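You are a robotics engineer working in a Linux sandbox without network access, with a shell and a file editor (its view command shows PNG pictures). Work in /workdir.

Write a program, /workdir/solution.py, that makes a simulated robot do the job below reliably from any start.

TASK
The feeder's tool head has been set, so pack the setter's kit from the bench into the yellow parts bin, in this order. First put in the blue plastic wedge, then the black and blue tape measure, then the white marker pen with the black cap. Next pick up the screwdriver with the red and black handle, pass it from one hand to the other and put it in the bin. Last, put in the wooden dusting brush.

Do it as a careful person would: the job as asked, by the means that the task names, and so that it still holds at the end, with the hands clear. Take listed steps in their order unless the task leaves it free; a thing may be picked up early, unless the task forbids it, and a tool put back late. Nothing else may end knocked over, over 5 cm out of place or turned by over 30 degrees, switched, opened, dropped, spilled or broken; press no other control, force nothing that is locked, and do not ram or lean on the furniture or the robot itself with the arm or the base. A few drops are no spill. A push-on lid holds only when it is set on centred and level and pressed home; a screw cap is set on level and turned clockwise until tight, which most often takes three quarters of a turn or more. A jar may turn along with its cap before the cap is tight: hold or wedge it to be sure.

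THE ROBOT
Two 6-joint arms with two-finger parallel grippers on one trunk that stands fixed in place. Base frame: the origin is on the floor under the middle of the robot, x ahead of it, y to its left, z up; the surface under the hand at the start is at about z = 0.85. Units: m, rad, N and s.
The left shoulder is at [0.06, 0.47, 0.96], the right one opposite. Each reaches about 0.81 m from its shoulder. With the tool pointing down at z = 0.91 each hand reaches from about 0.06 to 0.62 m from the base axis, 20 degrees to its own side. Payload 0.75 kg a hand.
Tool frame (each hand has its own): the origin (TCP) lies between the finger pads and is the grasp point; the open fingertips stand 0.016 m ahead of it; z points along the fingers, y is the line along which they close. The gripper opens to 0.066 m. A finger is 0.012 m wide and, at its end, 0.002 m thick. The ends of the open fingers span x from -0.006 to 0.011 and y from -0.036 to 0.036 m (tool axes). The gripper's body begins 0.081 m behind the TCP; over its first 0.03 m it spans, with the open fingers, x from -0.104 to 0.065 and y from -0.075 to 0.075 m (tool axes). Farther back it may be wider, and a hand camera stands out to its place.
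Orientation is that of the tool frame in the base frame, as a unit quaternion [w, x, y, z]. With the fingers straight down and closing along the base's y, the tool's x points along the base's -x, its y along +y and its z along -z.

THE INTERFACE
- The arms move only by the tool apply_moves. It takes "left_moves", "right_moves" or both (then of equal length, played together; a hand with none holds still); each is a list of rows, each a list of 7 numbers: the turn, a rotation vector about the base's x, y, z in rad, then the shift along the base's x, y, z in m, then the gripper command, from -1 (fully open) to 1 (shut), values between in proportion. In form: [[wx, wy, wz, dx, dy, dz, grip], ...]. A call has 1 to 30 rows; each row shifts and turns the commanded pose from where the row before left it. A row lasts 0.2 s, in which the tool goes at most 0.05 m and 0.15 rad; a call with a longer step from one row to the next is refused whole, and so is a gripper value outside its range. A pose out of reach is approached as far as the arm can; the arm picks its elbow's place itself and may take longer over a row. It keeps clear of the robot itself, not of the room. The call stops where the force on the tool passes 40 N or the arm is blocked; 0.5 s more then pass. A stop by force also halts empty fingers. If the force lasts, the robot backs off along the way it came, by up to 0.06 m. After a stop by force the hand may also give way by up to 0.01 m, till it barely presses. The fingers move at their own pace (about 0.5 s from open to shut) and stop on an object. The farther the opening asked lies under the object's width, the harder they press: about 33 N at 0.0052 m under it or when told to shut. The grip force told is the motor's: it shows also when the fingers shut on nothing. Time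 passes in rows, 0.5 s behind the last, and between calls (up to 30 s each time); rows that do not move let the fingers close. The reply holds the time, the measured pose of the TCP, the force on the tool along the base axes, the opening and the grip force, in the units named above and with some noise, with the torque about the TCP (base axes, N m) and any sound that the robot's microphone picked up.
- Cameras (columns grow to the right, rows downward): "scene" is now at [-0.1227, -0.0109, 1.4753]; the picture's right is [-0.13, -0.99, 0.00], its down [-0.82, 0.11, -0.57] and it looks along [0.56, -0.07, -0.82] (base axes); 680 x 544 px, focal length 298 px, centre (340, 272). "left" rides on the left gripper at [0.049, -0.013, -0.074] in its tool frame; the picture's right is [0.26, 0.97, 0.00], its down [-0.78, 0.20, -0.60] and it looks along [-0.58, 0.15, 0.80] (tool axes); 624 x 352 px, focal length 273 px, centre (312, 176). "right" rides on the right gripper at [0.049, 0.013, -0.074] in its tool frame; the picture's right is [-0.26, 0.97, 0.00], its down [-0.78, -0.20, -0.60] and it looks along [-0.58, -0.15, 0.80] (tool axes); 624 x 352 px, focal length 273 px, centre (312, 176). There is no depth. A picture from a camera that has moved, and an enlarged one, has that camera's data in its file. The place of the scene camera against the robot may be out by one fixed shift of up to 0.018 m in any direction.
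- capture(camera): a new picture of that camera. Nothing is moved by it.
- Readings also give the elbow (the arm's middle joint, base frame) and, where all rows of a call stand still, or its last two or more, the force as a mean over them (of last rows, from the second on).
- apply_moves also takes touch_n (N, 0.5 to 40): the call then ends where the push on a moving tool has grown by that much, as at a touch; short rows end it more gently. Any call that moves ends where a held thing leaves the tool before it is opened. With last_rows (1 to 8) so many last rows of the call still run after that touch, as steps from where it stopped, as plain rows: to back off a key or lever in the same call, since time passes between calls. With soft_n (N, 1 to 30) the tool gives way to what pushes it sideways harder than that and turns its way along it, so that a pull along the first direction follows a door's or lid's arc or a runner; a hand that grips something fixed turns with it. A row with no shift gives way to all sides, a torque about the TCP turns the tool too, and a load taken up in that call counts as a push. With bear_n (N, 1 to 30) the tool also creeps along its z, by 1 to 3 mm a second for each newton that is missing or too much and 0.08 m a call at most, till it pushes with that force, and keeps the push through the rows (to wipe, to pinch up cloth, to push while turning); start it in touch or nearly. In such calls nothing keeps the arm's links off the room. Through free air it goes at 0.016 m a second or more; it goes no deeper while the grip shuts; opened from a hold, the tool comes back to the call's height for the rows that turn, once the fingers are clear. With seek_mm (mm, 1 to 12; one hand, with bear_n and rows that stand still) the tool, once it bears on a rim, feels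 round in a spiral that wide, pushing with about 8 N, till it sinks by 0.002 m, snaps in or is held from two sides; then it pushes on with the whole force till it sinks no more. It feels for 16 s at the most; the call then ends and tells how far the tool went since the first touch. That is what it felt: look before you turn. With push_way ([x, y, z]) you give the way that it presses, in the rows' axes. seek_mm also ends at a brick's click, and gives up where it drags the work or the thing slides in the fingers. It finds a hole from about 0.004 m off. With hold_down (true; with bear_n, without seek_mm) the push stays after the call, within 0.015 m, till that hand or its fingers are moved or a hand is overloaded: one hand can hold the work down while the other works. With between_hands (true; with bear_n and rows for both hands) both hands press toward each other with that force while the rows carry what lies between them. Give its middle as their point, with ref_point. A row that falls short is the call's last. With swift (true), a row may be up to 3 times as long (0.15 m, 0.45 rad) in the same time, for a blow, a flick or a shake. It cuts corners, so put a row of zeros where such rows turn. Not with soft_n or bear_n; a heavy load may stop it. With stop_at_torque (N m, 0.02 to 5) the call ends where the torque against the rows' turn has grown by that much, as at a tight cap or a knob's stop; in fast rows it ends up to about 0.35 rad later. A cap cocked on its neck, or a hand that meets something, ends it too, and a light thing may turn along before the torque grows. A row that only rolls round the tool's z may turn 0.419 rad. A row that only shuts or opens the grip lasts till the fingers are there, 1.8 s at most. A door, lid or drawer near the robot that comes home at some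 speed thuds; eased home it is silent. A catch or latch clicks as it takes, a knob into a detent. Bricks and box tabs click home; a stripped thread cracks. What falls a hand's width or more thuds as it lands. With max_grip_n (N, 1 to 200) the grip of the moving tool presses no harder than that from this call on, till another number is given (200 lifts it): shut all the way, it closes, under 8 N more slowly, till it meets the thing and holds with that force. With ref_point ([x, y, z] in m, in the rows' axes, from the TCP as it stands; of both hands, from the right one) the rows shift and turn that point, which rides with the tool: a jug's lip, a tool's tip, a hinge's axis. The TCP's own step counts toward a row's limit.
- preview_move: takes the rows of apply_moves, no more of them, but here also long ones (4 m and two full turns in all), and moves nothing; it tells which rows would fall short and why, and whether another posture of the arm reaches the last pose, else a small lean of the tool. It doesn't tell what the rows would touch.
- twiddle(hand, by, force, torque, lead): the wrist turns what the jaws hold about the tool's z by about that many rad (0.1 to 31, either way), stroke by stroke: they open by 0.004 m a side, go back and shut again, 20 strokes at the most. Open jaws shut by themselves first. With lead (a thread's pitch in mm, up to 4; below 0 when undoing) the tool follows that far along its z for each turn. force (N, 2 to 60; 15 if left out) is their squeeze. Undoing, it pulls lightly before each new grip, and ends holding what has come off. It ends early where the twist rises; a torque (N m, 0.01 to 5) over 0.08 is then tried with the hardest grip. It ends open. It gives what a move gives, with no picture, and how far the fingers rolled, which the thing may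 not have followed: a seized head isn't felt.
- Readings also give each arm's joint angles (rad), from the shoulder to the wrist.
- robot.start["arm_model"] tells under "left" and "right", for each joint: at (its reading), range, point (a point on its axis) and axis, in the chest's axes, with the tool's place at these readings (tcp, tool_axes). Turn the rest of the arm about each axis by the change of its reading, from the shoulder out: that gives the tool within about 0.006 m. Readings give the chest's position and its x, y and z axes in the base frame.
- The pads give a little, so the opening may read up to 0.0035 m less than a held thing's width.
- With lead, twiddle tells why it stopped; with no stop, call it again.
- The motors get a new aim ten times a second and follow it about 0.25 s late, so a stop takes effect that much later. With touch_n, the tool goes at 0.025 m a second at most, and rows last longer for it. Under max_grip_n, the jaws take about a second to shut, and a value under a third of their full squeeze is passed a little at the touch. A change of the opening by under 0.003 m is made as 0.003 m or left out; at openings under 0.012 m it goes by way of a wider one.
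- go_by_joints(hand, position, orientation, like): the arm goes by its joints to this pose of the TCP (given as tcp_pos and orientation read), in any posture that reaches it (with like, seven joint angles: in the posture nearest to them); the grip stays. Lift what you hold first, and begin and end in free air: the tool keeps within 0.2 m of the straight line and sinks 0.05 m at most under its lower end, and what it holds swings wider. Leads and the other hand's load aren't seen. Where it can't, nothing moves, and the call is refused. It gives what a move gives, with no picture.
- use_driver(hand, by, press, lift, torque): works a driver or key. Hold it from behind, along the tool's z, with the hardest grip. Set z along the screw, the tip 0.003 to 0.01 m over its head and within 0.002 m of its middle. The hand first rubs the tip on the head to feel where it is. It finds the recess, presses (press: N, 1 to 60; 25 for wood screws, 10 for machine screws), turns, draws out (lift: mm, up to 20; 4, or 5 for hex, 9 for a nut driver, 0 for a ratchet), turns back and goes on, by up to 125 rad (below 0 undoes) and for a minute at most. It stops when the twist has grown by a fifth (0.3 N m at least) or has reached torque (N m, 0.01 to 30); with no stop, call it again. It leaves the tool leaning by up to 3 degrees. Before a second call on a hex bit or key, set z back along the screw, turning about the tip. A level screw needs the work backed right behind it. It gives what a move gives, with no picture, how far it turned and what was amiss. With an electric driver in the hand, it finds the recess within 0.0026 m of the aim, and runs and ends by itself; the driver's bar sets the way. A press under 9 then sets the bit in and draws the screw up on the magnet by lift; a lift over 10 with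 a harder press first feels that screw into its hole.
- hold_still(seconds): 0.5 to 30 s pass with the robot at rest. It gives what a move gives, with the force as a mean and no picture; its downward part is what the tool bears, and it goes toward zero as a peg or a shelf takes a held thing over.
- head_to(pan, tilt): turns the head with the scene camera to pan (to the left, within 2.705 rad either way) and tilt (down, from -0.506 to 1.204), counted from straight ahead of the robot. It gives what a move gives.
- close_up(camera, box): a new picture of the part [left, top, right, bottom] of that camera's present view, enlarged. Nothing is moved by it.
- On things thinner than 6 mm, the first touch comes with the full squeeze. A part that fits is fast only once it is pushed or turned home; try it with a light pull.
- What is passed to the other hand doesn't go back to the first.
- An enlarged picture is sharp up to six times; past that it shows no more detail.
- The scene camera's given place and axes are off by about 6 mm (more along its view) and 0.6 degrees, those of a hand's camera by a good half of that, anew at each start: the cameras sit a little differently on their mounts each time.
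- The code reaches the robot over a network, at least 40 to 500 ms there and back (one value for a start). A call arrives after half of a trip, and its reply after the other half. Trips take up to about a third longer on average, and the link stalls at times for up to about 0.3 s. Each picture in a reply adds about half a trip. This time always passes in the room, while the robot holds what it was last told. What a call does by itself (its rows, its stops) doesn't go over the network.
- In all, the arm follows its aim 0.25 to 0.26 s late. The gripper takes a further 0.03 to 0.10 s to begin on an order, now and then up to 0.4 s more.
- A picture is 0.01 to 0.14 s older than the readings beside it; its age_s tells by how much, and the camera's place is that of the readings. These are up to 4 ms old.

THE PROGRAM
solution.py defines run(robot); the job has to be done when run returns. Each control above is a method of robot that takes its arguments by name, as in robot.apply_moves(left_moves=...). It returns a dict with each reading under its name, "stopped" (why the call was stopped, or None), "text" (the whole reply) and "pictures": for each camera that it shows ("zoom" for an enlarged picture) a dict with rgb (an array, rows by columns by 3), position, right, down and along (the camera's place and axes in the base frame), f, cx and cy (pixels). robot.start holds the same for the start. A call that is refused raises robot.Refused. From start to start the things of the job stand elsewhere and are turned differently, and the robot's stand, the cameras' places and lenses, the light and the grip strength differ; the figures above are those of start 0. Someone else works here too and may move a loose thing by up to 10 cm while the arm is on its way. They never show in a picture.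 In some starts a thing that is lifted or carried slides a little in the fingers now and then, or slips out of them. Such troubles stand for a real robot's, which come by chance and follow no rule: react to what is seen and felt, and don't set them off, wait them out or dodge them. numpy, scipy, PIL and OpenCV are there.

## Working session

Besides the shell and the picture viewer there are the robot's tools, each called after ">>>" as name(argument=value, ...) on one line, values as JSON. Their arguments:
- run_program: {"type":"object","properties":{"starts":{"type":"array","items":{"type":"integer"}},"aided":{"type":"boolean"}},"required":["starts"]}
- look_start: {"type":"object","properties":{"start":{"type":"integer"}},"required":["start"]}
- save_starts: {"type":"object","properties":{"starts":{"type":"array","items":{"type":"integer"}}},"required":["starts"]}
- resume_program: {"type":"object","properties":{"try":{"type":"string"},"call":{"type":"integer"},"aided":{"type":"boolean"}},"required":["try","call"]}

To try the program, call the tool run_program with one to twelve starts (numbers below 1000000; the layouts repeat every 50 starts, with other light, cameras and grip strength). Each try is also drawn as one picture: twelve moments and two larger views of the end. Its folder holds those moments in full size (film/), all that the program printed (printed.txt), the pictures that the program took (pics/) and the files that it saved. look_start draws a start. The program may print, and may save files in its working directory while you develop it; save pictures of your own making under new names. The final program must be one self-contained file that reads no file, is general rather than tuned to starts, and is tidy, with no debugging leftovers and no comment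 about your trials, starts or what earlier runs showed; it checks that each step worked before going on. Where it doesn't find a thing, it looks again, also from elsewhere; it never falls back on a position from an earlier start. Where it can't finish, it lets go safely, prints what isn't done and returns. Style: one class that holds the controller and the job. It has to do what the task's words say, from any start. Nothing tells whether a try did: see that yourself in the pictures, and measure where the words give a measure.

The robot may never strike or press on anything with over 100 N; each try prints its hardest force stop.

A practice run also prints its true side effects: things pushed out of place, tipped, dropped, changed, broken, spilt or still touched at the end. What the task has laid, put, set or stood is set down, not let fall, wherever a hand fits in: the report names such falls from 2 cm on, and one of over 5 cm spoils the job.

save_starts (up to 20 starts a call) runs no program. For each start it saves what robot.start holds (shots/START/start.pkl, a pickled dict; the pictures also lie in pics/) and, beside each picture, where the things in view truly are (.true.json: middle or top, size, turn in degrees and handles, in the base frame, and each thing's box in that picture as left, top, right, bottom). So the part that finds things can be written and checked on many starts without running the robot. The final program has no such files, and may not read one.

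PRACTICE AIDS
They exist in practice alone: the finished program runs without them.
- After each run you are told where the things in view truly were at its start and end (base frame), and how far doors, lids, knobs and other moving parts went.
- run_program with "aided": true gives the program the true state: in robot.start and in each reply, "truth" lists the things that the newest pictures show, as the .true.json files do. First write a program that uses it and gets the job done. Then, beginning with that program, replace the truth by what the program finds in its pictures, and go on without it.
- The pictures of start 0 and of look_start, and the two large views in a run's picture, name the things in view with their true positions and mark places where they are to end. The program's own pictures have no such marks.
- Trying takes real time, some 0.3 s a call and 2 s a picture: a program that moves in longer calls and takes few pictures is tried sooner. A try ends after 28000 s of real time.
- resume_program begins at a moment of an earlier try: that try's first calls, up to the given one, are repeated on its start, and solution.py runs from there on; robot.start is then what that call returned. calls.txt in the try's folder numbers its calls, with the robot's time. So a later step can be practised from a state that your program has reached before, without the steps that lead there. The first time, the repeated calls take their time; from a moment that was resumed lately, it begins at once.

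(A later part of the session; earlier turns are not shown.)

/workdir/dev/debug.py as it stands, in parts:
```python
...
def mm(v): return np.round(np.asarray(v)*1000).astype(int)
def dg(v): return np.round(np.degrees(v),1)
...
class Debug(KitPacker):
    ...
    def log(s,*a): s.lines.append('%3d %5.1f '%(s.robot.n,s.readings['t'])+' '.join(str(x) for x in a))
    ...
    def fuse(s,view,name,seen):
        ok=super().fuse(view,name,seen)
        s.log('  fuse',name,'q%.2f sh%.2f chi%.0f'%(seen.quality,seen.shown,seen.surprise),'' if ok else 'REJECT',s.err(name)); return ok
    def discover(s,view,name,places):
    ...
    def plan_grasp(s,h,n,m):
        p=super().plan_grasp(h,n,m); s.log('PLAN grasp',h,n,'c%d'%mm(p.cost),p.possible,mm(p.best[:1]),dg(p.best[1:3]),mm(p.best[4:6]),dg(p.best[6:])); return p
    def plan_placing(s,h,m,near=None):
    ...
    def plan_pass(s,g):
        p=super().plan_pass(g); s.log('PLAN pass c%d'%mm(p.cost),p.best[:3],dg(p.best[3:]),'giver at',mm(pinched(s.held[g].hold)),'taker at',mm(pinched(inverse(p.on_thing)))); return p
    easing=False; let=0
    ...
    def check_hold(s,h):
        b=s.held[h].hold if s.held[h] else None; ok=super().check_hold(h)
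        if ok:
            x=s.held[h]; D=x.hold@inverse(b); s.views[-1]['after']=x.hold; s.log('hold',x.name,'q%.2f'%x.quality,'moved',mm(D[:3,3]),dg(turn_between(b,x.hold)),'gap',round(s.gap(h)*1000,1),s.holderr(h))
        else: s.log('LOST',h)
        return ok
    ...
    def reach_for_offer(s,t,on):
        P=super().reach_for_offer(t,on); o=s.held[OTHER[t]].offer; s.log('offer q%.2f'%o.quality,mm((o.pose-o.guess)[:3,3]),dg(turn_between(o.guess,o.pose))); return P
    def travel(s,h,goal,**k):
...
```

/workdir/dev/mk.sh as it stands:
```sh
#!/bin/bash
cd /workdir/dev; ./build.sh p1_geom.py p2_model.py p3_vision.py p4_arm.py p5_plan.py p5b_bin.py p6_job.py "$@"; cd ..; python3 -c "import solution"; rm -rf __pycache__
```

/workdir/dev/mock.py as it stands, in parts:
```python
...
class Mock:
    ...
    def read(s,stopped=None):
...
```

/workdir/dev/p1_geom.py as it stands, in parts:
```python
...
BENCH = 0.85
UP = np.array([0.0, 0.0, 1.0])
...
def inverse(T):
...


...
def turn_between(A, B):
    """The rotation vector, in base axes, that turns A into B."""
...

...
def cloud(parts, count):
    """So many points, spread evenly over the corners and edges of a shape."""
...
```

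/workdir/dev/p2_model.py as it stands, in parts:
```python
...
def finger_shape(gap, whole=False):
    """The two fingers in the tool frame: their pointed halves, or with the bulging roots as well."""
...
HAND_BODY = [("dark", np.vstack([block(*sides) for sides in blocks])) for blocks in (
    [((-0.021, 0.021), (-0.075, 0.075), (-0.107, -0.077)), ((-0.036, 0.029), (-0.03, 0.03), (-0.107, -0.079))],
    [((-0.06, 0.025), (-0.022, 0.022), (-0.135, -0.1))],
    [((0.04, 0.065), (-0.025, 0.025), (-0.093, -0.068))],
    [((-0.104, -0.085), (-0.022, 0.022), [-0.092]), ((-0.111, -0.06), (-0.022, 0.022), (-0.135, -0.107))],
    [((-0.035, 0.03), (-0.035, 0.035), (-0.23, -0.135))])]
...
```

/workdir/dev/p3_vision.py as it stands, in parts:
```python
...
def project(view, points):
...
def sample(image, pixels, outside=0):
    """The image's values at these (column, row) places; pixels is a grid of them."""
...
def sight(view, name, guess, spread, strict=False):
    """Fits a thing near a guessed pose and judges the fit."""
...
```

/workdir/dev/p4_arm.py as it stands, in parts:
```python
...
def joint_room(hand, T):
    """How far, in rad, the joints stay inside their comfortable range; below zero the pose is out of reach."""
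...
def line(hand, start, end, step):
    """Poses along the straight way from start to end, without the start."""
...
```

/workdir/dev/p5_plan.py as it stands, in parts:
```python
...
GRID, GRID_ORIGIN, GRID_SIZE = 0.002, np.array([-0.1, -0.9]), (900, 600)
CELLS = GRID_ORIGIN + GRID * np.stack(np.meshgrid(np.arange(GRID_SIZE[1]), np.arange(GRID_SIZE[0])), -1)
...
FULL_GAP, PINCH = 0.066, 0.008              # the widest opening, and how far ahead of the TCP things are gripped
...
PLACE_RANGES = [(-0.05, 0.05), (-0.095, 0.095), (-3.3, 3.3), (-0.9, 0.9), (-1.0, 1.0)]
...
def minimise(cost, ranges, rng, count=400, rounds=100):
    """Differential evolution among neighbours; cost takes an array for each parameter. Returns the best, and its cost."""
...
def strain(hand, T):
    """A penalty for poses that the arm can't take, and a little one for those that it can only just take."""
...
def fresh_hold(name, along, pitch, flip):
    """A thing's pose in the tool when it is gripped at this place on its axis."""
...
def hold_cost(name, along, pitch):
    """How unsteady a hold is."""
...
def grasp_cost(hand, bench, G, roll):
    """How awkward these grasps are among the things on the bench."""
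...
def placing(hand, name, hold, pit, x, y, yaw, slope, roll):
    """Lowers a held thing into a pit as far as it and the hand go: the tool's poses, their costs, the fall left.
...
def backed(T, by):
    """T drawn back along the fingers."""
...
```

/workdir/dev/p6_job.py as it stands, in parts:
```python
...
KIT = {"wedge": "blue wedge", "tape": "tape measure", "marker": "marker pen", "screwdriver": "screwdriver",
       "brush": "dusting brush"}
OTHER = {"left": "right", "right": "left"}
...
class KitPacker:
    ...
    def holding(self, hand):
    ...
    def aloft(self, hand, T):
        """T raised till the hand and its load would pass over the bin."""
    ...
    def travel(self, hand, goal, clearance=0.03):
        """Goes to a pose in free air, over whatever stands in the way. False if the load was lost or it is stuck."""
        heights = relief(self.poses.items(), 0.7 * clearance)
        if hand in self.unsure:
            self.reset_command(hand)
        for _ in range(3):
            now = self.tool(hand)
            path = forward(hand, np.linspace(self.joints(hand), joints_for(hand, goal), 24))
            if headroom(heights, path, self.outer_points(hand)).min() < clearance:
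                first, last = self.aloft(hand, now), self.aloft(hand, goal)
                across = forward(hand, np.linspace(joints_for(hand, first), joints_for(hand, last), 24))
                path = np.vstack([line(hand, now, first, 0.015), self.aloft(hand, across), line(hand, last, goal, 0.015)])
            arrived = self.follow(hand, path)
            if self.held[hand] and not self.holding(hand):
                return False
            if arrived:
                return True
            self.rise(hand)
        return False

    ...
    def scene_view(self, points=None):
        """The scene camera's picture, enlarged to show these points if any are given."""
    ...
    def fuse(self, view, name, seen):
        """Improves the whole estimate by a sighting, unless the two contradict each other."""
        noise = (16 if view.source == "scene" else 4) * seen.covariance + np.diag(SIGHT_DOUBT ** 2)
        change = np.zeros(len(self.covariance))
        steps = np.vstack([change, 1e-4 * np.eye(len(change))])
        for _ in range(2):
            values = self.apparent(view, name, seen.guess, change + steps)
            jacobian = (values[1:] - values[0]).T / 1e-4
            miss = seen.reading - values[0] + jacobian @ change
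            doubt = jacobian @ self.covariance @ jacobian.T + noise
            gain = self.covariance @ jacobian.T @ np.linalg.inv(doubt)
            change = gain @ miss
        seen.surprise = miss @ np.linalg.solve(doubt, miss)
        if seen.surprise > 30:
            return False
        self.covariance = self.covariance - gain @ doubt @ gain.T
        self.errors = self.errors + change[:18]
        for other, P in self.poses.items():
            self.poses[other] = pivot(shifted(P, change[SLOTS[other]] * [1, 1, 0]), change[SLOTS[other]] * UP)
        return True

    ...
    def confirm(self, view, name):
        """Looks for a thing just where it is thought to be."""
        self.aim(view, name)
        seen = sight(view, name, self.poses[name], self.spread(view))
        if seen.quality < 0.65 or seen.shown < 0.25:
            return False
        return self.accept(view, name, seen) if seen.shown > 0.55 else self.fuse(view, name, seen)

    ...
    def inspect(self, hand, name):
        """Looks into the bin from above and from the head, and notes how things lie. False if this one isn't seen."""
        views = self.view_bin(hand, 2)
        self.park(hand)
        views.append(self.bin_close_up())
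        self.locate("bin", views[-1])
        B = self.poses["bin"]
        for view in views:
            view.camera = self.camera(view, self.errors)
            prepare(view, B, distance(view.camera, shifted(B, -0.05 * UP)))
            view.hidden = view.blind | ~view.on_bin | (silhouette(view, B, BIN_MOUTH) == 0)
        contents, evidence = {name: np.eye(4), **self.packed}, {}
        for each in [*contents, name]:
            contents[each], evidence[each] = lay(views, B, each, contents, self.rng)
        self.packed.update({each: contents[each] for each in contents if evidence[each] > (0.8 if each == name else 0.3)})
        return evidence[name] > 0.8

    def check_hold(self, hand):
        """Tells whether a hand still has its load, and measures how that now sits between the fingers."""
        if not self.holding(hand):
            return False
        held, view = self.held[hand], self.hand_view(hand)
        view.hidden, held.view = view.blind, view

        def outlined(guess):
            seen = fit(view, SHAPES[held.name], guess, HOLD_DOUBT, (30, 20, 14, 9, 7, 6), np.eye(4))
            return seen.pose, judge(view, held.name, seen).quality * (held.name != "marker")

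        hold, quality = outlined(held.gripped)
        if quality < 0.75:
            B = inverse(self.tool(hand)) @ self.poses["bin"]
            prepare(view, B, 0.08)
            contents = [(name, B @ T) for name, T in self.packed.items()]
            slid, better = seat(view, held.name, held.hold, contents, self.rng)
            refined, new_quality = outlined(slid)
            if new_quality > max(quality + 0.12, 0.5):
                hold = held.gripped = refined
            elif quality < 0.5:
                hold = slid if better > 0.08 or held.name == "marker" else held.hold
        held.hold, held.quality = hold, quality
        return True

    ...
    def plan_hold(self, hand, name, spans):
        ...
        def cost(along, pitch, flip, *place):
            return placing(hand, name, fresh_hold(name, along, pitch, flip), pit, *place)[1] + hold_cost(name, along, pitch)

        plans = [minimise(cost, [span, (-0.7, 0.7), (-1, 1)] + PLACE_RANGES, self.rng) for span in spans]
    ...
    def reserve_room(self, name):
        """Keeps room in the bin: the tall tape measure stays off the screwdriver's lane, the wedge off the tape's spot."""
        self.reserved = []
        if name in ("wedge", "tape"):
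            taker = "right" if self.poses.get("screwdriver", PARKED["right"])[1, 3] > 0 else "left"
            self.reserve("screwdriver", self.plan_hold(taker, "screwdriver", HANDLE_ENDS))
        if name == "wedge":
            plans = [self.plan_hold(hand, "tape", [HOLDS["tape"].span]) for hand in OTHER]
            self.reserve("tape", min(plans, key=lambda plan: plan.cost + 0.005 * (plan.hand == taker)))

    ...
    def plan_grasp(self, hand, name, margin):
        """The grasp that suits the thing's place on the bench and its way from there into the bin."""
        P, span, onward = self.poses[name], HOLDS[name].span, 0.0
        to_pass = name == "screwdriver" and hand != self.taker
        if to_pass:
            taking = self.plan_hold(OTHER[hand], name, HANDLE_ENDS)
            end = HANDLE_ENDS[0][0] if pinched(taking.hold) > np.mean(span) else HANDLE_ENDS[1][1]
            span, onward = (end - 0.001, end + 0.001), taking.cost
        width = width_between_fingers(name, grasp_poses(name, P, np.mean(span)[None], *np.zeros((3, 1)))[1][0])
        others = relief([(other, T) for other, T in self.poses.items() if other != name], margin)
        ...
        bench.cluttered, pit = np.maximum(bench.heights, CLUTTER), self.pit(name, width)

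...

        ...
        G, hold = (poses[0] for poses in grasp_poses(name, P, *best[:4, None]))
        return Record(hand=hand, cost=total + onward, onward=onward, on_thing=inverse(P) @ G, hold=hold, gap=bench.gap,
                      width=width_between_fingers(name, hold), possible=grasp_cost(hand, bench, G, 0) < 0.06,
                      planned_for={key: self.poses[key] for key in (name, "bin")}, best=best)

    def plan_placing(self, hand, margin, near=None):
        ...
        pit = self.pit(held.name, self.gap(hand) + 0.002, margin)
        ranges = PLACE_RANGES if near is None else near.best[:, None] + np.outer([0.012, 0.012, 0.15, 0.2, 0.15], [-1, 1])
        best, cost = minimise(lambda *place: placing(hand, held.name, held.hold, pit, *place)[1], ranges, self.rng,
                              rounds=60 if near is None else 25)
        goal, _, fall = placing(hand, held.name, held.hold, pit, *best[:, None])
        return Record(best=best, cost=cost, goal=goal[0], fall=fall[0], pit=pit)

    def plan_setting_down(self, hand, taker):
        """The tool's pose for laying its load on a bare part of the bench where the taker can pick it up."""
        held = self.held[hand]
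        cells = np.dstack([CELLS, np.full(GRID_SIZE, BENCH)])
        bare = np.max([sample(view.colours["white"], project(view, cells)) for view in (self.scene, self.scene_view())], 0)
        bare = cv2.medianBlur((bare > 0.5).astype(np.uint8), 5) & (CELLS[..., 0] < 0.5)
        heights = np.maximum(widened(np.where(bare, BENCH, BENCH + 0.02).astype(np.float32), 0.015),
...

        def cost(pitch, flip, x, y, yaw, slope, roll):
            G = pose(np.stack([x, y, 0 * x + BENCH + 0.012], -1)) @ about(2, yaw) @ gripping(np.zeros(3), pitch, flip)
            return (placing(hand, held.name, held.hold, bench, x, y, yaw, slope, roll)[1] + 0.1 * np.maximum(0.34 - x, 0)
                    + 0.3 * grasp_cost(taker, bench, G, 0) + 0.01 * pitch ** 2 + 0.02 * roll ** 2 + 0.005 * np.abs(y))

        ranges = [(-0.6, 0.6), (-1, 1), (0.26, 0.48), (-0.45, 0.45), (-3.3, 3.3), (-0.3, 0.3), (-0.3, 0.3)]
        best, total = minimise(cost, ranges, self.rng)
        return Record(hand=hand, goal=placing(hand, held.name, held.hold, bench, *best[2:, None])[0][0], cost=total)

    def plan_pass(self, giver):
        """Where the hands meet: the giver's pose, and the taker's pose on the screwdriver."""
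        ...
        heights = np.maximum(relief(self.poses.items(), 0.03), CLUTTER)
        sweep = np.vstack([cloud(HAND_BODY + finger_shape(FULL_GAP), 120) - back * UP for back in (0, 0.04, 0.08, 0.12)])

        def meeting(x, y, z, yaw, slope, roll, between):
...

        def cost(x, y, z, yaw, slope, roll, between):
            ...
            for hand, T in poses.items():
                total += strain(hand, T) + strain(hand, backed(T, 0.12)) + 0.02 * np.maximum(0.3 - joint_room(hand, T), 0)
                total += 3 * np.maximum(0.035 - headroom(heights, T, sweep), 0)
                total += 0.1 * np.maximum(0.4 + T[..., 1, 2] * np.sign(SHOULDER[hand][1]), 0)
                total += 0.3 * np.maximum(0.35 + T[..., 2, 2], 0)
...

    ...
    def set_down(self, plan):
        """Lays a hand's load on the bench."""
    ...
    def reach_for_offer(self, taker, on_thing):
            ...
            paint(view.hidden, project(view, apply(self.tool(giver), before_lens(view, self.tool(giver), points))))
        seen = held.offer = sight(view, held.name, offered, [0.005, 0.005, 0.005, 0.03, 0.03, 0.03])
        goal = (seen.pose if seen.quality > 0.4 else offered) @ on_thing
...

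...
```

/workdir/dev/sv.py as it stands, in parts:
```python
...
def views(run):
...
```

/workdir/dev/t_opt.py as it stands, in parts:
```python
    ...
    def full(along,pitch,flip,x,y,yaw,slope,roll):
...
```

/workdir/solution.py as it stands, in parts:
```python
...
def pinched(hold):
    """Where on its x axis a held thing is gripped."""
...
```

```bash
cd /workdir/dev; cat p5_plan.py p5b_bin.py
```

```text
from p3_vision import *
from p4_arm import *
#---8<---


# ---------------------------------------------------------------- planning
# Costs are in metres of height that a thing is let go above its resting place; other drawbacks are weighed alike.

GRID, GRID_ORIGIN, GRID_SIZE = 0.002, np.array([-0.1, -0.9]), (900, 600)
CELLS = GRID_ORIGIN + GRID * np.stack(np.meshgrid(np.arange(GRID_SIZE[1]), np.arange(GRID_SIZE[0])), -1)
CLUTTER = np.where(CELLS[..., 0] > 0.6, BENCH + 0.05, BENCH).astype(np.float32)
DOWN = about(1, np.pi)
FULL_GAP, PINCH = 0.066, 0.008              # the widest opening, and how far ahead of the TCP things are gripped
BIN_FLOOR, BIN_RIM, BIN_INSIDE = BENCH + 0.004, BENCH + 0.125, np.array([0.07, 0.111])
EASY_FALL, SAFE_FALL = 0.034, 0.044         # how far the middle of a thing may sink when it is let go
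BIN_MOUTH = [("yellow", block((-0.0716, 0.0716), (-0.1139, 0.1139), [0.0618]))]
PLACE_RANGES = [(-0.05, 0.05), (-0.095, 0.095), (-3.3, 3.3), (-0.9, 0.9), (-1.0, 1.0)]


def widened(heights, margin):
    size = 2 * round(margin / GRID) + 1
    return cv2.dilate(heights, cv2.getStructuringElement(cv2.MORPH_ELLIPSE, (size, size)))


def relief(things, margin, ground=BENCH):
    """A height map of the ground with these (name, pose) things on it, each widened by the margin."""
    heights = np.full(GRID_SIZE, ground, np.float32)
    for points in (apply(T, part) for name, T in things for _, part in SHAPES[name]):
        under = np.zeros(GRID_SIZE, np.uint8)
        paint(under, (points[:, :2] - GRID_ORIGIN) / GRID)
        under, faces = under > 0, ConvexHull(points).equations
        faces = faces[faces[:, 2] > 0.2]
        tops = -(CELLS[under] @ faces[:, :2].T + faces[:, 3]) / faces[:, 2]
        heights[under] = np.maximum(heights[under], tops.min(1, initial=points[:, 2].max()))
    return widened(heights, margin)


def headroom(heights, T, points):
    """How far the points, at the poses T, could sink before they touch the height map."""
    world = T[..., :3, :].astype(np.float32) @ np.vstack([points.T, np.ones(len(points))]).astype(np.float32)
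    column, row = (np.clip((world[..., i, :] - float(GRID_ORIGIN[i])) / GRID + 0.5, 0, GRID_SIZE[1 - i] - 1)
                   .astype(np.int32) for i in (0, 1))
    return (world[..., 2, :] - heights[row, column]).min(-1)


def settled(name, P, heights):
    """The pose in which a thing comes to rest on the height map when it sinks and tips from P."""
    rest = max(resting_poses(name), key=lambda rest: rest[2, :3] @ P[2, :3])
    poses = pivot(pose(P[:3, 3] * [1, 1, 0], heading(P) * UP) @ rest,
                  np.outer(np.linspace(-0.6, 0.6, 61), unit(np.cross(UP, P[:3, 0]))))
    poses = shifted(poses, -np.outer(headroom(heights, poses, CLOUDS[name]), UP))
    return poses[apply(poses, [[HOLDS[name].balance, 0, 0]])[:, 0, 2].argmin()]


def minimise(cost, ranges, rng, count=400, rounds=100):
    """Differential evolution among neighbours; cost takes an array for each parameter. Returns the best, and its cost."""
    low, high = np.transpose(ranges)

    def costs_of(trials):
        return cost(*(low + trials * (high - low)).T)

    trials = rng.random((30 * count, len(low)))
    trials = trials[np.argsort(costs_of(trials))[:count]]
    costs, each = costs_of(trials), np.arange(count)
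    for _ in range(rounds):
        near = cKDTree(trials).query(trials, k=25)[1]
        leader, one, other = (trials[near[each, k]] for k in (costs[near].argmin(1), *rng.integers(0, 25, (2, count))))
        step = rng.uniform(0.3, 0.9, (count, 1)) * (leader - trials + one - other) + rng.normal(0, 0.004, trials.shape)
        children = np.clip(trials + step * (rng.random(trials.shape) < 0.8), 0, 1)
        new_costs = costs_of(children)
        trials, costs = np.where((new_costs < costs)[:, None], children, trials), np.minimum(new_costs, costs)
    return low + trials[costs.argmin()] * (high - low), float(costs.min())


def strain(hand, T):
    """A penalty for poses that the arm can't take, and a little one for those that it can only just take."""
    beyond = np.maximum(stretch(hand, T)[..., None] - [EASY_REACH, FULL_REACH], 0)
    return beyond @ [0.25, 10] + np.maximum(-joint_room(hand, T), 0)


def strain_from_above(hand, T):
    """A penalty for poses that the arm can't take, or can't come down to."""
    return strain(hand, T) + strain(hand, within_reach(hand, shifted(T, 0.12 * UP)))


def gripping(point, pitch, flip):
    """The tool's pose that holds this point between the fingertips, from above and closing along y."""
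    return pose(point) @ about(1, pitch) @ about(2, np.pi * (flip > 0)) @ DOWN @ pose(-PINCH * UP)


def grasp_poses(name, P, along, pitch, roll, flip):
    """Grasps of a thing that lies at P: the tool's poses, and the thing's pose in the tool once it is gripped."""
    axis = P @ TAPE_CORNER if name == "tape" and abs(P[2, 2]) < 0.5 else shifted(P, HOLDS[name].level * P[2, 2] * UP)
    point = apply(axis, np.multiply.outer(along, [1, 0, 0]))
    point[:, 2] = np.maximum(point[:, 2], BENCH + 0.0025 + 0.008 * (np.cos(pitch) + np.abs(np.sin(pitch))))
    level, hand = pose(point) @ about(2, heading(axis)), gripping(np.zeros(3), pitch, flip)
    return level @ about(0, roll) @ hand, inverse(level @ hand) @ P


def fresh_hold(name, along, pitch, flip):
    """A thing's pose in the tool when it is gripped at this place on its axis."""
    return inverse(gripping(np.multiply.outer(along, [1, 0, 0]) + HOLDS[name].level * UP, pitch, flip))


def pinched(hold):
    """Where on its x axis a held thing is gripped."""
    return apply(inverse(hold), [PINCH * UP])[..., 0, 0]


def width_between_fingers(name, hold):
    """The width of a thing where it is gripped; hold is its pose in the tool frame."""
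    points = apply(hold, CLOUDS[name])
    return float(np.ptp(points[np.argsort(np.hypot(points[:, 0], points[:, 2] - PINCH))[:30], 1]))


def hold_cost(name, along, pitch):
    """How unsteady a hold is."""
    return HOLDS[name].droop * (along - HOLDS[name].balance) ** 2 + 0.012 * pitch ** 2


def grasp_cost(hand, bench, G, roll):
    """How awkward these grasps are among the things on the bench."""
    clash = np.maximum(0.001 - headroom(bench.heights, G, hand_cloud(bench.gap)), 0)
    clash += np.maximum(0.015 - headroom(bench.cluttered, G, BODY_CLOUD), 0)
    return 0.03 * np.abs(roll) + 0.1 * roll ** 2 + 10 * clash + strain_from_above(hand, G)


def placing(hand, name, hold, pit, x, y, yaw, slope, roll):
    """Lowers a held thing into a pit as far as it and the hand go: the tool's poses, their costs, the fall left.

    The last five parameters give the thing's place and attitude in the pit's frame; with no roll the fingers close
    along a level line.
    """
    side = hold[..., 1, :3] * np.sign(-hold[..., :1, 0])
    attitude = about(1, slope) @ about(0, roll - np.arctan2(side[..., 2], side[..., 1]))
    inner = pose(np.stack([x, y, 0 * x], -1)) @ about(2, yaw) @ attitude
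    P = pit.pose @ inner
    T = P @ inverse(hold)
    under_thing = headroom(pit.heights, P, CLOUDS[name])
    sink = np.minimum(under_thing, headroom(pit.heights, T, hand_cloud(pit.gap)) - 0.001)
    T = shifted(T, -np.multiply.outer(sink, UP))
    outside = np.abs(apply(inner, CLOUDS[name][:24])[..., :2]).max(-2) - pit.inside
    fall = P[..., 2, 3] - sink - pit.lowest
    cost = fall + 2 * np.maximum(fall - EASY_FALL, 0) + 0.2 * (under_thing - sink) + 0.004 * (slope ** 2 + roll ** 2)
    cost += pit.aside * (0.15 - np.abs(x) - np.abs(y)) + pit.lengthwise * np.abs(np.cos(yaw))
    return T, cost + 5 * np.maximum(outside, 0).sum(-1) + strain_from_above(hand, T), fall


def backed(T, by):
    """T drawn back along the fingers."""
    return T @ pose(-by * UP)


def room_between_hands(giver_hold, taker_hold, rolls):
    """For each roll of the taker about the held thing's axis, how close the two hands come during the pass."""
    giver = cKDTree(apply(inverse(giver_hold), np.vstack([hand_cloud(0.03), hand_cloud(FULL_GAP)])))
    points = np.vstack([hand_cloud(0.03)] + [hand_cloud(FULL_GAP) - back * UP for back in (0, 0.015, 0.03, 0.06)])
    return np.array([giver.query(apply(about(0, roll) @ inverse(taker_hold), points))[0].min() for roll in rolls])
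from p5_plan import *
#---8<---


# ---------------------------------------------------------------- matching by area
# In the bin and between the fingers, things hide and tint each other, and their outlines are hard to follow.

# How each colour shows there: middle and spread of log(red / green), log(green / blue) and log(brightness).
TINTS = {"yellow": ((0.2, 0.95, -0.4), (0.09, 0.28, 0.55)), "blue": ((-0.24, -0.33, -0.85), (0.13, 0.14, 0.5)),
         "dark": ((0.08, 0.15, -1.55), (0.1, 0.2, 0.45)), "white": ((0.07, 0.15, -0.35), (0.06, 0.18, 0.35)),
         "wood": ((0.27, 0.4, -0.15), (0.06, 0.13, 0.3)), "red": ((0.85, 0.2, -0.4), (0.22, 0.25, 0.5))}
LAYERS = [*TINTS, "case"]


def tint_layers(view):
    """For each colour in LAYERS, how likely each pixel is to have it."""
    r, g, b = np.moveaxis(np.log((view.rgb + 6) / (view.white + 6)), -1, 0)
    tint = np.dstack([r - g, g - b, np.max([r, g, b], 0)])
    odds = np.array([(1 + (((tint - middle) / spread) ** 2).sum(-1) / 5) ** -4 for middle, spread in TINTS.values()])
    layers = dict(zip(TINTS, odds / odds.sum(0)))
    return np.array([*layers.values(), layers["dark"] + 0.8 * layers["blue"]], np.float32)


def skin(parts, count):
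    """Patches that cover a shape: their middles, their outward normals scaled by their areas, and their layers."""
    rng, hulls, patches = np.random.default_rng(0), [ConvexHull(points) for _, points in parts], []
    for (colour, points), hull in zip(parts, hulls):
        faces = points[hull.simplices]
        areas = np.linalg.norm(np.cross(faces[:, 1] - faces[:, 0], faces[:, 2] - faces[:, 0]), axis=1)
        face = rng.choice(len(faces), int(hull.area * 6e5), p=areas / areas.sum())
        spots = np.einsum("nk,nki->ni", rng.dirichlet([1, 1, 1], len(face)), faces[face])
        bare = np.ones(len(spots), bool)
        for other in hulls:
            bare &= (other is hull) | ((spots @ other.equations[:, :3].T + other.equations[:, 3]).max(1) > 1e-4)
        patches.append(np.c_[spots, hull.equations[face, :3], np.full(len(face), LAYERS.index(colour))][bare])
    patches = np.vstack(patches).astype(np.float32)
    chosen = patches[spread_out(patches[:, :6] * [1, 1, 1, 0.002, 0.002, 0.002], count)]
    share = np.bincount(cKDTree(chosen[:, :3]).query(patches[:, :3])[1], minlength=count) / len(patches)
    return Record(points=chosen[:, :3], normals=np.float32(4 * share[:, None]) * chosen[:, 3:6],
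                  layers=chosen[:, 6].astype(int))


TINTED = {name: [part for part in SHAPES[name] if part[0] in LAYERS] for name in HOLDS}
SKINS = {name: skin(parts, 400) for name, parts in TINTED.items()}


def silhouette(view, T, parts):
    mask = np.zeros_like(view.blind)
    for points in (before_lens(view, T, points) for _, points in parts):
        if len(points):
            paint(mask, project(view, apply(T, points)))
    return mask


def prepare(view, B, distance_to_thing):
    """Readies a view for matching by area: inside the bin B the ground is yellow, elsewhere it is mostly pale."""
    view.layers, view.range = tint_layers(view), distance_to_thing
    view.on_bin = cv2.erode(silhouette(view, B, SHAPES["bin"]), np.ones((9, 9), np.uint8)) > 0
    yellow, white = (view.layers[LAYERS.index(colour)] for colour in ("yellow", "white"))
    view.ground = np.where(view.on_bin, np.maximum(yellow, 0.2), np.maximum(yellow + white, 0.5))


def backdrop(view, things):
    """For each pixel: how deep it sees among these things, and what a patch of each colour would add to them."""
    depth, explained = np.where(view.hidden > 0, 0, np.inf), view.ground.copy()
    for T, (colour, points) in ((T, part) for name, T in things for part in TINTED[name]):
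        rows, columns = np.nonzero(silhouette(view, T, [(colour, points)]))
        rays = np.c_[(np.c_[columns, rows] - view.centre) / view.f, np.ones(len(rows))]
        faces = ConvexHull(apply(inverse(view.camera) @ T, points)).equations
        faces = faces[faces[:, 3] > 0]
        reach = (faces[:, 3] / np.maximum(-rays @ faces[:, :3].T, 1e-3)).max(1, initial=0)
        nearer = tuple(index[reach < depth[rows, columns]] for index in (rows, columns))
        explained[nearer] = view.layers[LAYERS.index(colour)][nearer]
        depth[rows, columns] = np.minimum(reach, depth[rows, columns])
    depth[[0, -1]] = depth[:, [0, -1]] = 0
    return Record(depth=depth.astype(np.float32), gain=view.layers - explained)


def gain(view, back, name, poses):
    """How much of a view a thing explains at these poses, in units of its mean silhouette at the view's range."""
    patches, T = SKINS[name], (inverse(view.camera) @ poses)[..., :3, :].astype(np.float32)
    points, normals = T[..., :3] @ patches.points.T + T[..., 3:], T[..., :3] @ patches.normals.T
    far = np.maximum(points[:, 2], 0.02)
    column, row = (np.clip(view.f * points[:, i] / far + float(view.centre[i]) + 0.5, 0, size - 1).astype(int)
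                   for i, size in enumerate(back.depth.shape[::-1]))
    area = np.maximum(-(points * normals).sum(1), 0) / np.maximum(far, 0.055) ** 3 * view.range ** 2
    return (area * back.gain[patches.layers, row, column] * ramp(back.depth[row, column] - far, -0.004, 0.004)).sum(1)


def lay(views, B, name, contents, rng):
    """The pose in the bin B at which a thing best explains the views, the other contents staying; and how well."""
    last, others = contents[name], [(other, B @ T) for other, T in contents.items() if other != name]
    backs = [backdrop(view, others) for view in views]

    def placed(*steps):
        x, y, lift, yaw, slope, roll = np.array(steps) ** 3
        T = pivot(shifted(last, np.stack([0.1 * x, 0.18 * y, 0 * x], -1)), np.outer(np.pi * yaw, UP))
        T = T @ about(1, 1.5 * slope) @ about(0, np.pi * roll)
        points = apply(T, CLOUDS[name][:30])
        T[:, 2, 3] += 0.05 * lift + BIN_FLOOR - B[2, 3] - points[..., 2].min(1)
        return T, np.maximum(np.abs(points[..., :2]).max(1) - BIN_INSIDE, 0).sum(1)

    def explained(T):
        return sum(gain(view, back, name, B @ T) for view, back in zip(views, backs))

    def cost(*steps):
        T, outside = placed(*steps)
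        return 30 * outside + 4 * T[:, 2, 3] + 2 * distance(T, last) + 0.02 * angle_between(T, last) - explained(T)

    best = placed(*minimise(cost, [(-1, 1), (-1, 1), (0, 1), (-1, 1), (-1, 1), (-1, 1)], rng, 150, 50)[0][:, None])[0]
    return best[0], explained(best)[0]


def seat(view, name, hold, others, rng):
    """How a thing that was held like this now sits in the fingers, and how much more of the view that explains.

    The view and the other things are given in the tool's frame.
    """
    back = backdrop(view, others)

    def placed(*steps):
        slide, sink, swing = np.array(steps) * np.abs(steps)
        moved = pose(PINCH * UP + np.stack([0.04 * slide, 0 * slide, 0.012 * sink], -1)) @ about(1, 1.4 * swing)
        return moved @ pose(-PINCH * UP) @ hold

    def cost(*steps):
        return np.square(steps).T @ [0.15, 0.1, 0.1] - gain(view, back, name, placed(*steps))

    best = placed(*minimise(cost, [(-1, 1)] * 3, rng, 60, 25)[0][:, None])[0]
    return best, np.subtract(*gain(view, back, name, np.array([best, hold])))
```

```bash
cd /workdir/dev; cp p6_job.py ../tmp/p6_job_ctx7.py; cp p5_plan.py ../tmp/p5_plan_ctx7.py; cp debug.py ../tmp/debug_ctx7.py
python3 - <<'E'
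import re
def sub(path, pairs):
    s=open(path).read()
    for a,b in pairs:
        assert s.count(a)==1,(s.count(a),a)
        s=s.replace(a,b)
    open(path,'w').write(s)
sub('p5_plan.py',[('''    """Differential evolution among neighbours; cost takes an array for each parameter. Returns the best, and its cost."""''',
'''    """The best parameters and their cost, by differential evolution; cost takes an array for each parameter."""''')])
sub('p6_job.py',[
('''                path = np.vstack([line(hand, now, first, 0.015), self.aloft(hand, across), line(hand, last, goal, 0.015)])
''','''                path = np.vstack([line(hand, now, first, 0.015), self.aloft(hand, across),
                                  line(hand, last, goal, 0.015)])
'''),
('''        seen.surprise = miss @ np.linalg.solve(doubt, miss)
        if seen.surprise > 30:
''','''        if miss @ np.linalg.solve(doubt, miss) > 30:
'''),
('''        self.packed.update({each: contents[each] for each in contents if evidence[each] > (0.8 if each == name else 0.3)})
        return evidence[name] > 0.8
''','''        seen = {each: T for each, T in contents.items() if evidence[each] > (0.8 if each == name else 0.3)}
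        self.packed.update(seen)
        return name in seen
'''),
('''        held.hold, held.quality = hold, quality
''','''        held.hold = hold
'''),
('''            return placing(hand, name, fresh_hold(name, along, pitch, flip), pit, *place)[1] + hold_cost(name, along, pitch)
''','''            hold = fresh_hold(name, along, pitch, flip)
            return placing(hand, name, hold, pit, *place)[1] + hold_cost(name, along, pitch)
'''),
('''        """Keeps room in the bin: the tall tape measure stays off the screwdriver's lane, the wedge off the tape's spot."""''',
'''        """Keeps room in the bin: the tape measure stays off the screwdriver's lane, the wedge off the tape's spot."""'''),
('''        return Record(hand=hand, cost=total + onward, onward=onward, on_thing=inverse(P) @ G, hold=hold, gap=bench.gap,
''','''        return Record(hand=hand, cost=total + onward, on_thing=inverse(P) @ G, hold=hold, gap=bench.gap,
'''),
('''planned_for={key: self.poses[key] for key in (name, "bin")}, best=best)''','''planned_for={key: self.poses[key] for key in (name, "bin")})'''),
('''        ranges = PLACE_RANGES if near is None else near.best[:, None] + np.outer([0.012, 0.012, 0.15, 0.2, 0.15], [-1, 1])
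        best, cost = minimise(lambda *place: placing(hand, held.name, held.hold, pit, *place)[1], ranges, self.rng,
                              rounds=60 if near is None else 25)
''','''        ranges, rounds = PLACE_RANGES, 60
        if near:
            ranges, rounds = near.best[:, None] + np.outer([0.012, 0.012, 0.15, 0.2, 0.15], [-1, 1]), 25
        best, cost = minimise(lambda *place: placing(hand, held.name, held.hold, pit, *place)[1], ranges, self.rng,
                              rounds=rounds)
'''),
('''        cells = np.dstack([CELLS, np.full(GRID_SIZE, BENCH)])
        bare = np.max([sample(view.colours["white"], project(view, cells)) for view in (self.scene, self.scene_view())], 0)
''','''        cells, views = np.dstack([CELLS, np.full(GRID_SIZE, BENCH)]), (self.scene, self.scene_view())
        bare = np.max([sample(view.colours["white"], project(view, cells)) for view in views], 0)
'''),
('''            return (placing(hand, held.name, held.hold, bench, x, y, yaw, slope, roll)[1] + 0.1 * np.maximum(0.34 - x, 0)
                    + 0.3 * grasp_cost(taker, bench, G, 0) + 0.01 * pitch ** 2 + 0.02 * roll ** 2 + 0.005 * np.abs(y))
''','''            total = placing(hand, held.name, held.hold, bench, x, y, yaw, slope, roll)[1]
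            total += 0.3 * grasp_cost(taker, bench, G, 0) + 0.01 * pitch ** 2 + 0.02 * roll ** 2
            return total + 0.1 * np.maximum(0.34 - x, 0) + 0.005 * np.abs(y)
'''),
('''        sweep = np.vstack([cloud(HAND_BODY + finger_shape(FULL_GAP), 120) - back * UP for back in (0, 0.04, 0.08, 0.12)])
''','''        open_hand = cloud(HAND_BODY + finger_shape(FULL_GAP), 120)
        sweep = np.vstack([open_hand - back * UP for back in (0, 0.04, 0.08, 0.12)])
'''),
('''                total += strain(hand, T) + strain(hand, backed(T, 0.12)) + 0.02 * np.maximum(0.3 - joint_room(hand, T), 0)
''','''                total += strain(hand, T) + strain(hand, backed(T, 0.12))
                total += 0.02 * np.maximum(0.3 - joint_room(hand, T), 0)
'''),
('''        best, total = minimise(cost, ranges, self.rng)
        poses = meeting(*best)
        return Record(giver=poses[giver], on_thing=inverse(poses[giver] @ hold) @ poses[taker], onward=onward, cost=total, best=best)
''','''        poses = meeting(*minimise(cost, ranges, self.rng)[0])
        return Record(giver=poses[giver], on_thing=inverse(poses[giver] @ hold) @ poses[taker], onward=onward)
'''),
('''seen = held.offer = sight(''','''seen = sight('''),
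])
E
awk 'length>120{print FILENAME": "FNR": "length}' p[1-6]*.py; grep -n "raise \|except" p6_job.py
```

```text
105:            except self.robot.Refused:
391:            raise RuntimeError(f"the {KIT.get(name, name)} is nowhere to be seen within reach")
648:                raise RuntimeError(f"neither hand can get at the {KIT[name]}")
824:        raise RuntimeError(f"the {KIT[name]} doesn't get into the bin")
837:        except (RuntimeError, self.robot.Refused) as trouble:
```

```bash
cd /workdir/dev
python3 - <<'E'
def sub(path, pairs):
    s=open(path).read()
    for a,b in pairs:
        assert s.count(a)==1,(s.count(a),a)
        s=s.replace(a,b)
    open(path,'w').write(s)
sub('p6_job.py',[
('''        except (RuntimeError, self.robot.Refused) as trouble:
            print(f"Stopped: {trouble}. Not packed:", ", ".join(KIT[name] for name in KIT if name not in self.packed))
            for hand in OTHER:
                if self.holding(hand):
                    self.set_down(self.plan_setting_down(hand, hand))
''','''        except Exception as trouble:
            print(f"Stopped: {trouble}. Not packed:", ", ".join(KIT[name] for name in KIT if name not in self.packed))
            for hand in 3 * list(OTHER):
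                if self.holding(hand):
                    self.set_down(self.plan_setting_down(hand, hand))
'''),
])
sub('debug.py',[
("'q%.2f sh%.2f chi%.0f'%(seen.quality,seen.shown,seen.surprise)","'q%.2f sh%.2f'%(seen.quality,seen.shown)"),
(",p.possible,mm(p.best[:1]),dg(p.best[1:3]),mm(p.best[4:6]),dg(p.best[6:]))",",p.possible,'at',mm(pinched(p.hold)))"),
("s.log('PLAN pass c%d'%mm(p.cost),p.best[:3],dg(p.best[3:]),'giver at'","s.log('PLAN pass',p.giver[:3,3],'giver at'"),
("s.log('hold',x.name,'q%.2f'%x.quality,'moved'","s.log('hold',x.name,'q',[round(float(z[4]),2) for z in s.views[-1]['seen']],'moved'"),
("o=s.held[OTHER[t]].offer; s.log('offer q%.2f'%o.quality,mm((o.pose-o.guess)[:3,3]),dg(turn_between(o.guess,o.pose)))","o=s.views[-1]['seen'][-1]; s.log('offer q%.2f'%o[4],mm((o[3]-o[2])[:3,3]),dg(turn_between(o[2],o[3])))"),
])
E
head -c 300 p1_geom.py; ./mk.sh; head -30 ../solution.py; wc ../solution.py; python3 -m pyflakes ../solution.py 2>&1 | head; grep -n "#" ../solution.py | grep -v '^\d*:# ---' | cut -c1-170
```

```text
import itertools
from types import SimpleNamespace as Record

import cv2
import numpy as np
from scipy.spatial import ConvexHull, cKDTree
from scipy.spatial.transform import Rotation

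# ---------------------------------------------------------------- geometry
# Poses are 4 x 4 matrices in the base fimport itertools
from types import SimpleNamespace as Record

import cv2
import numpy as np
from scipy.spatial import ConvexHull, cKDTree
from scipy.spatial.transform import Rotation

# ---------------------------------------------------------------- geometry
# Poses are 4 x 4 matrices in the base frame; most helpers also take stacks of them.

BENCH = 0.85
UP = np.array([0.0, 0.0, 1.0])


def pose(shift=(0, 0, 0), turn=(0, 0, 0)):
    """The pose with this origin and this rotation vector."""
    shift, turn = np.broadcast_arrays(np.asarray(shift, float), np.asarray(turn, float))
    T = np.zeros(shift.shape[:-1] + (4, 4))
    T[..., :3, :3] = Rotation.from_rotvec(turn.reshape(-1, 3).copy()).as_matrix().reshape(shift.shape + (3,))
    T[..., :3, 3] = shift
    T[..., 3, 3] = 1
    return T


def about(axis, angle):
    """A turn about the x (0), y (1) or z (2) axis."""
    T = np.zeros(np.shape(angle) + (4, 4))
    i, j = (axis + 1) % 3, (axis + 2) % 3
    T[..., axis, axis] = T[..., 3, 3] = 1
 1694 10676 90166 ../solution.py
python3.13: No module named pyflakes
9:# ---------------------------------------------------------------- geometry
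10:# Poses are 4 x 4 matrices in the base frame; most helpers also take stacks of them.
116:# ---------------------------------------------------------------- shapes
117:# A shape is a list of convex parts, each (colour, corner points), about the middle of the thing.
153:# The rest of the hand in the tool frame: slide rail, motor, the two camera heads, wrist.
182:# How each thing is held, in its own frame: the span of x and the z at which it may be gripped, the x at which it
183:# balances, how much a grip away from there counts against it, and the turns about x at which it can lie.
191:# Lying on its side, the tape measure fits between the fingers only aslant, across its back corner.
212:# ---------------------------------------------------------------- pictures
352:    # The edge itself lies where the picture changes fastest.
480:# ---------------------------------------------------------------- arms
481:# Joints: waist, shoulder, elbow, forearm roll, wrist pitch, wrist roll (counted as for the right arm).
485:EASY_REACH, FULL_REACH = 0.572, 0.589       # from shoulder to wrist; a nearly straight arm is hard to steer
569:# ---------------------------------------------------------------- planning
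570:# Costs are in metres of height that a thing is let go above its resting place; other drawbacks are weighed alike.
576:FULL_GAP, PINCH = 0.066, 0.008              # the widest opening, and how far ahead of the TCP things are gripped
578:EASY_FALL, SAFE_FALL = 0.034, 0.044         # how far the middle of a thing may sink when it is let go
724:# ---------------------------------------------------------------- matching by area
725:# In the bin and between the fingers, things hide and tint each other, and their outlines are hard to follow.
727:# How each colour shows there: middle and spread of log(red / green), log(green / blue) and log(brightness).
852:# ---------------------------------------------------------------- the job
859:STRAINED = 31                                           # the force reading from which an arm may have given way
860:HANDLE_ENDS = [(-0.064, -0.054), (-0.024, -0.014)]      # the two places where the screwdriver is held for the pass
863:# What is estimated: each arm's joint offsets, the scene camera's shift and turn, each thing's x, y and heading.
878:        self.gaps = dict.fromkeys(OTHER, FULL_GAP)      # the openings last asked for
879:        self.commands = {hand: joints_for(hand, self.reported(hand)) for hand in OTHER}     # the angles last asked for
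880:        self.unsure = set(OTHER)                        # the arms that may be holding another pose than that
881:        self.held = dict.fromkeys(OTHER)                # for each hand, the name and the hold of what it carries
882:        self.poses = {}                                 # the bin, and the things that lie on the bench
883:        self.packed = {}                                # the things in the bin, with their poses in its frame
884:        self.reserved = []                              # places in the bin that are kept for a later thing
885:        self.felt = []                                  # places in the bin where a load met something unseen
886:        self.taker = None                               # the hand that the screwdriver has been passed to
887:        self.regrasps = dict.fromkeys(KIT, 2)           # how often a thing may still be set down for a better hold
893:        self.vouched = set()                            # things that a close look misses although they are there
894:        self.ruled_out = []                             # places where something else was taken for a thing
895:        self.practised = set()                          # the hands whose cameras have seen the bin
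897:        self.scene = None                               # the scene camera's whole view
899:    # ------------------------------------------------------------ moving
1047:    # ------------------------------------------------------------ seeing
1315:    # ------------------------------------------------------------ planning
1459:    # ------------------------------------------------------------ handlinggrep: warning: stray \ before d
```

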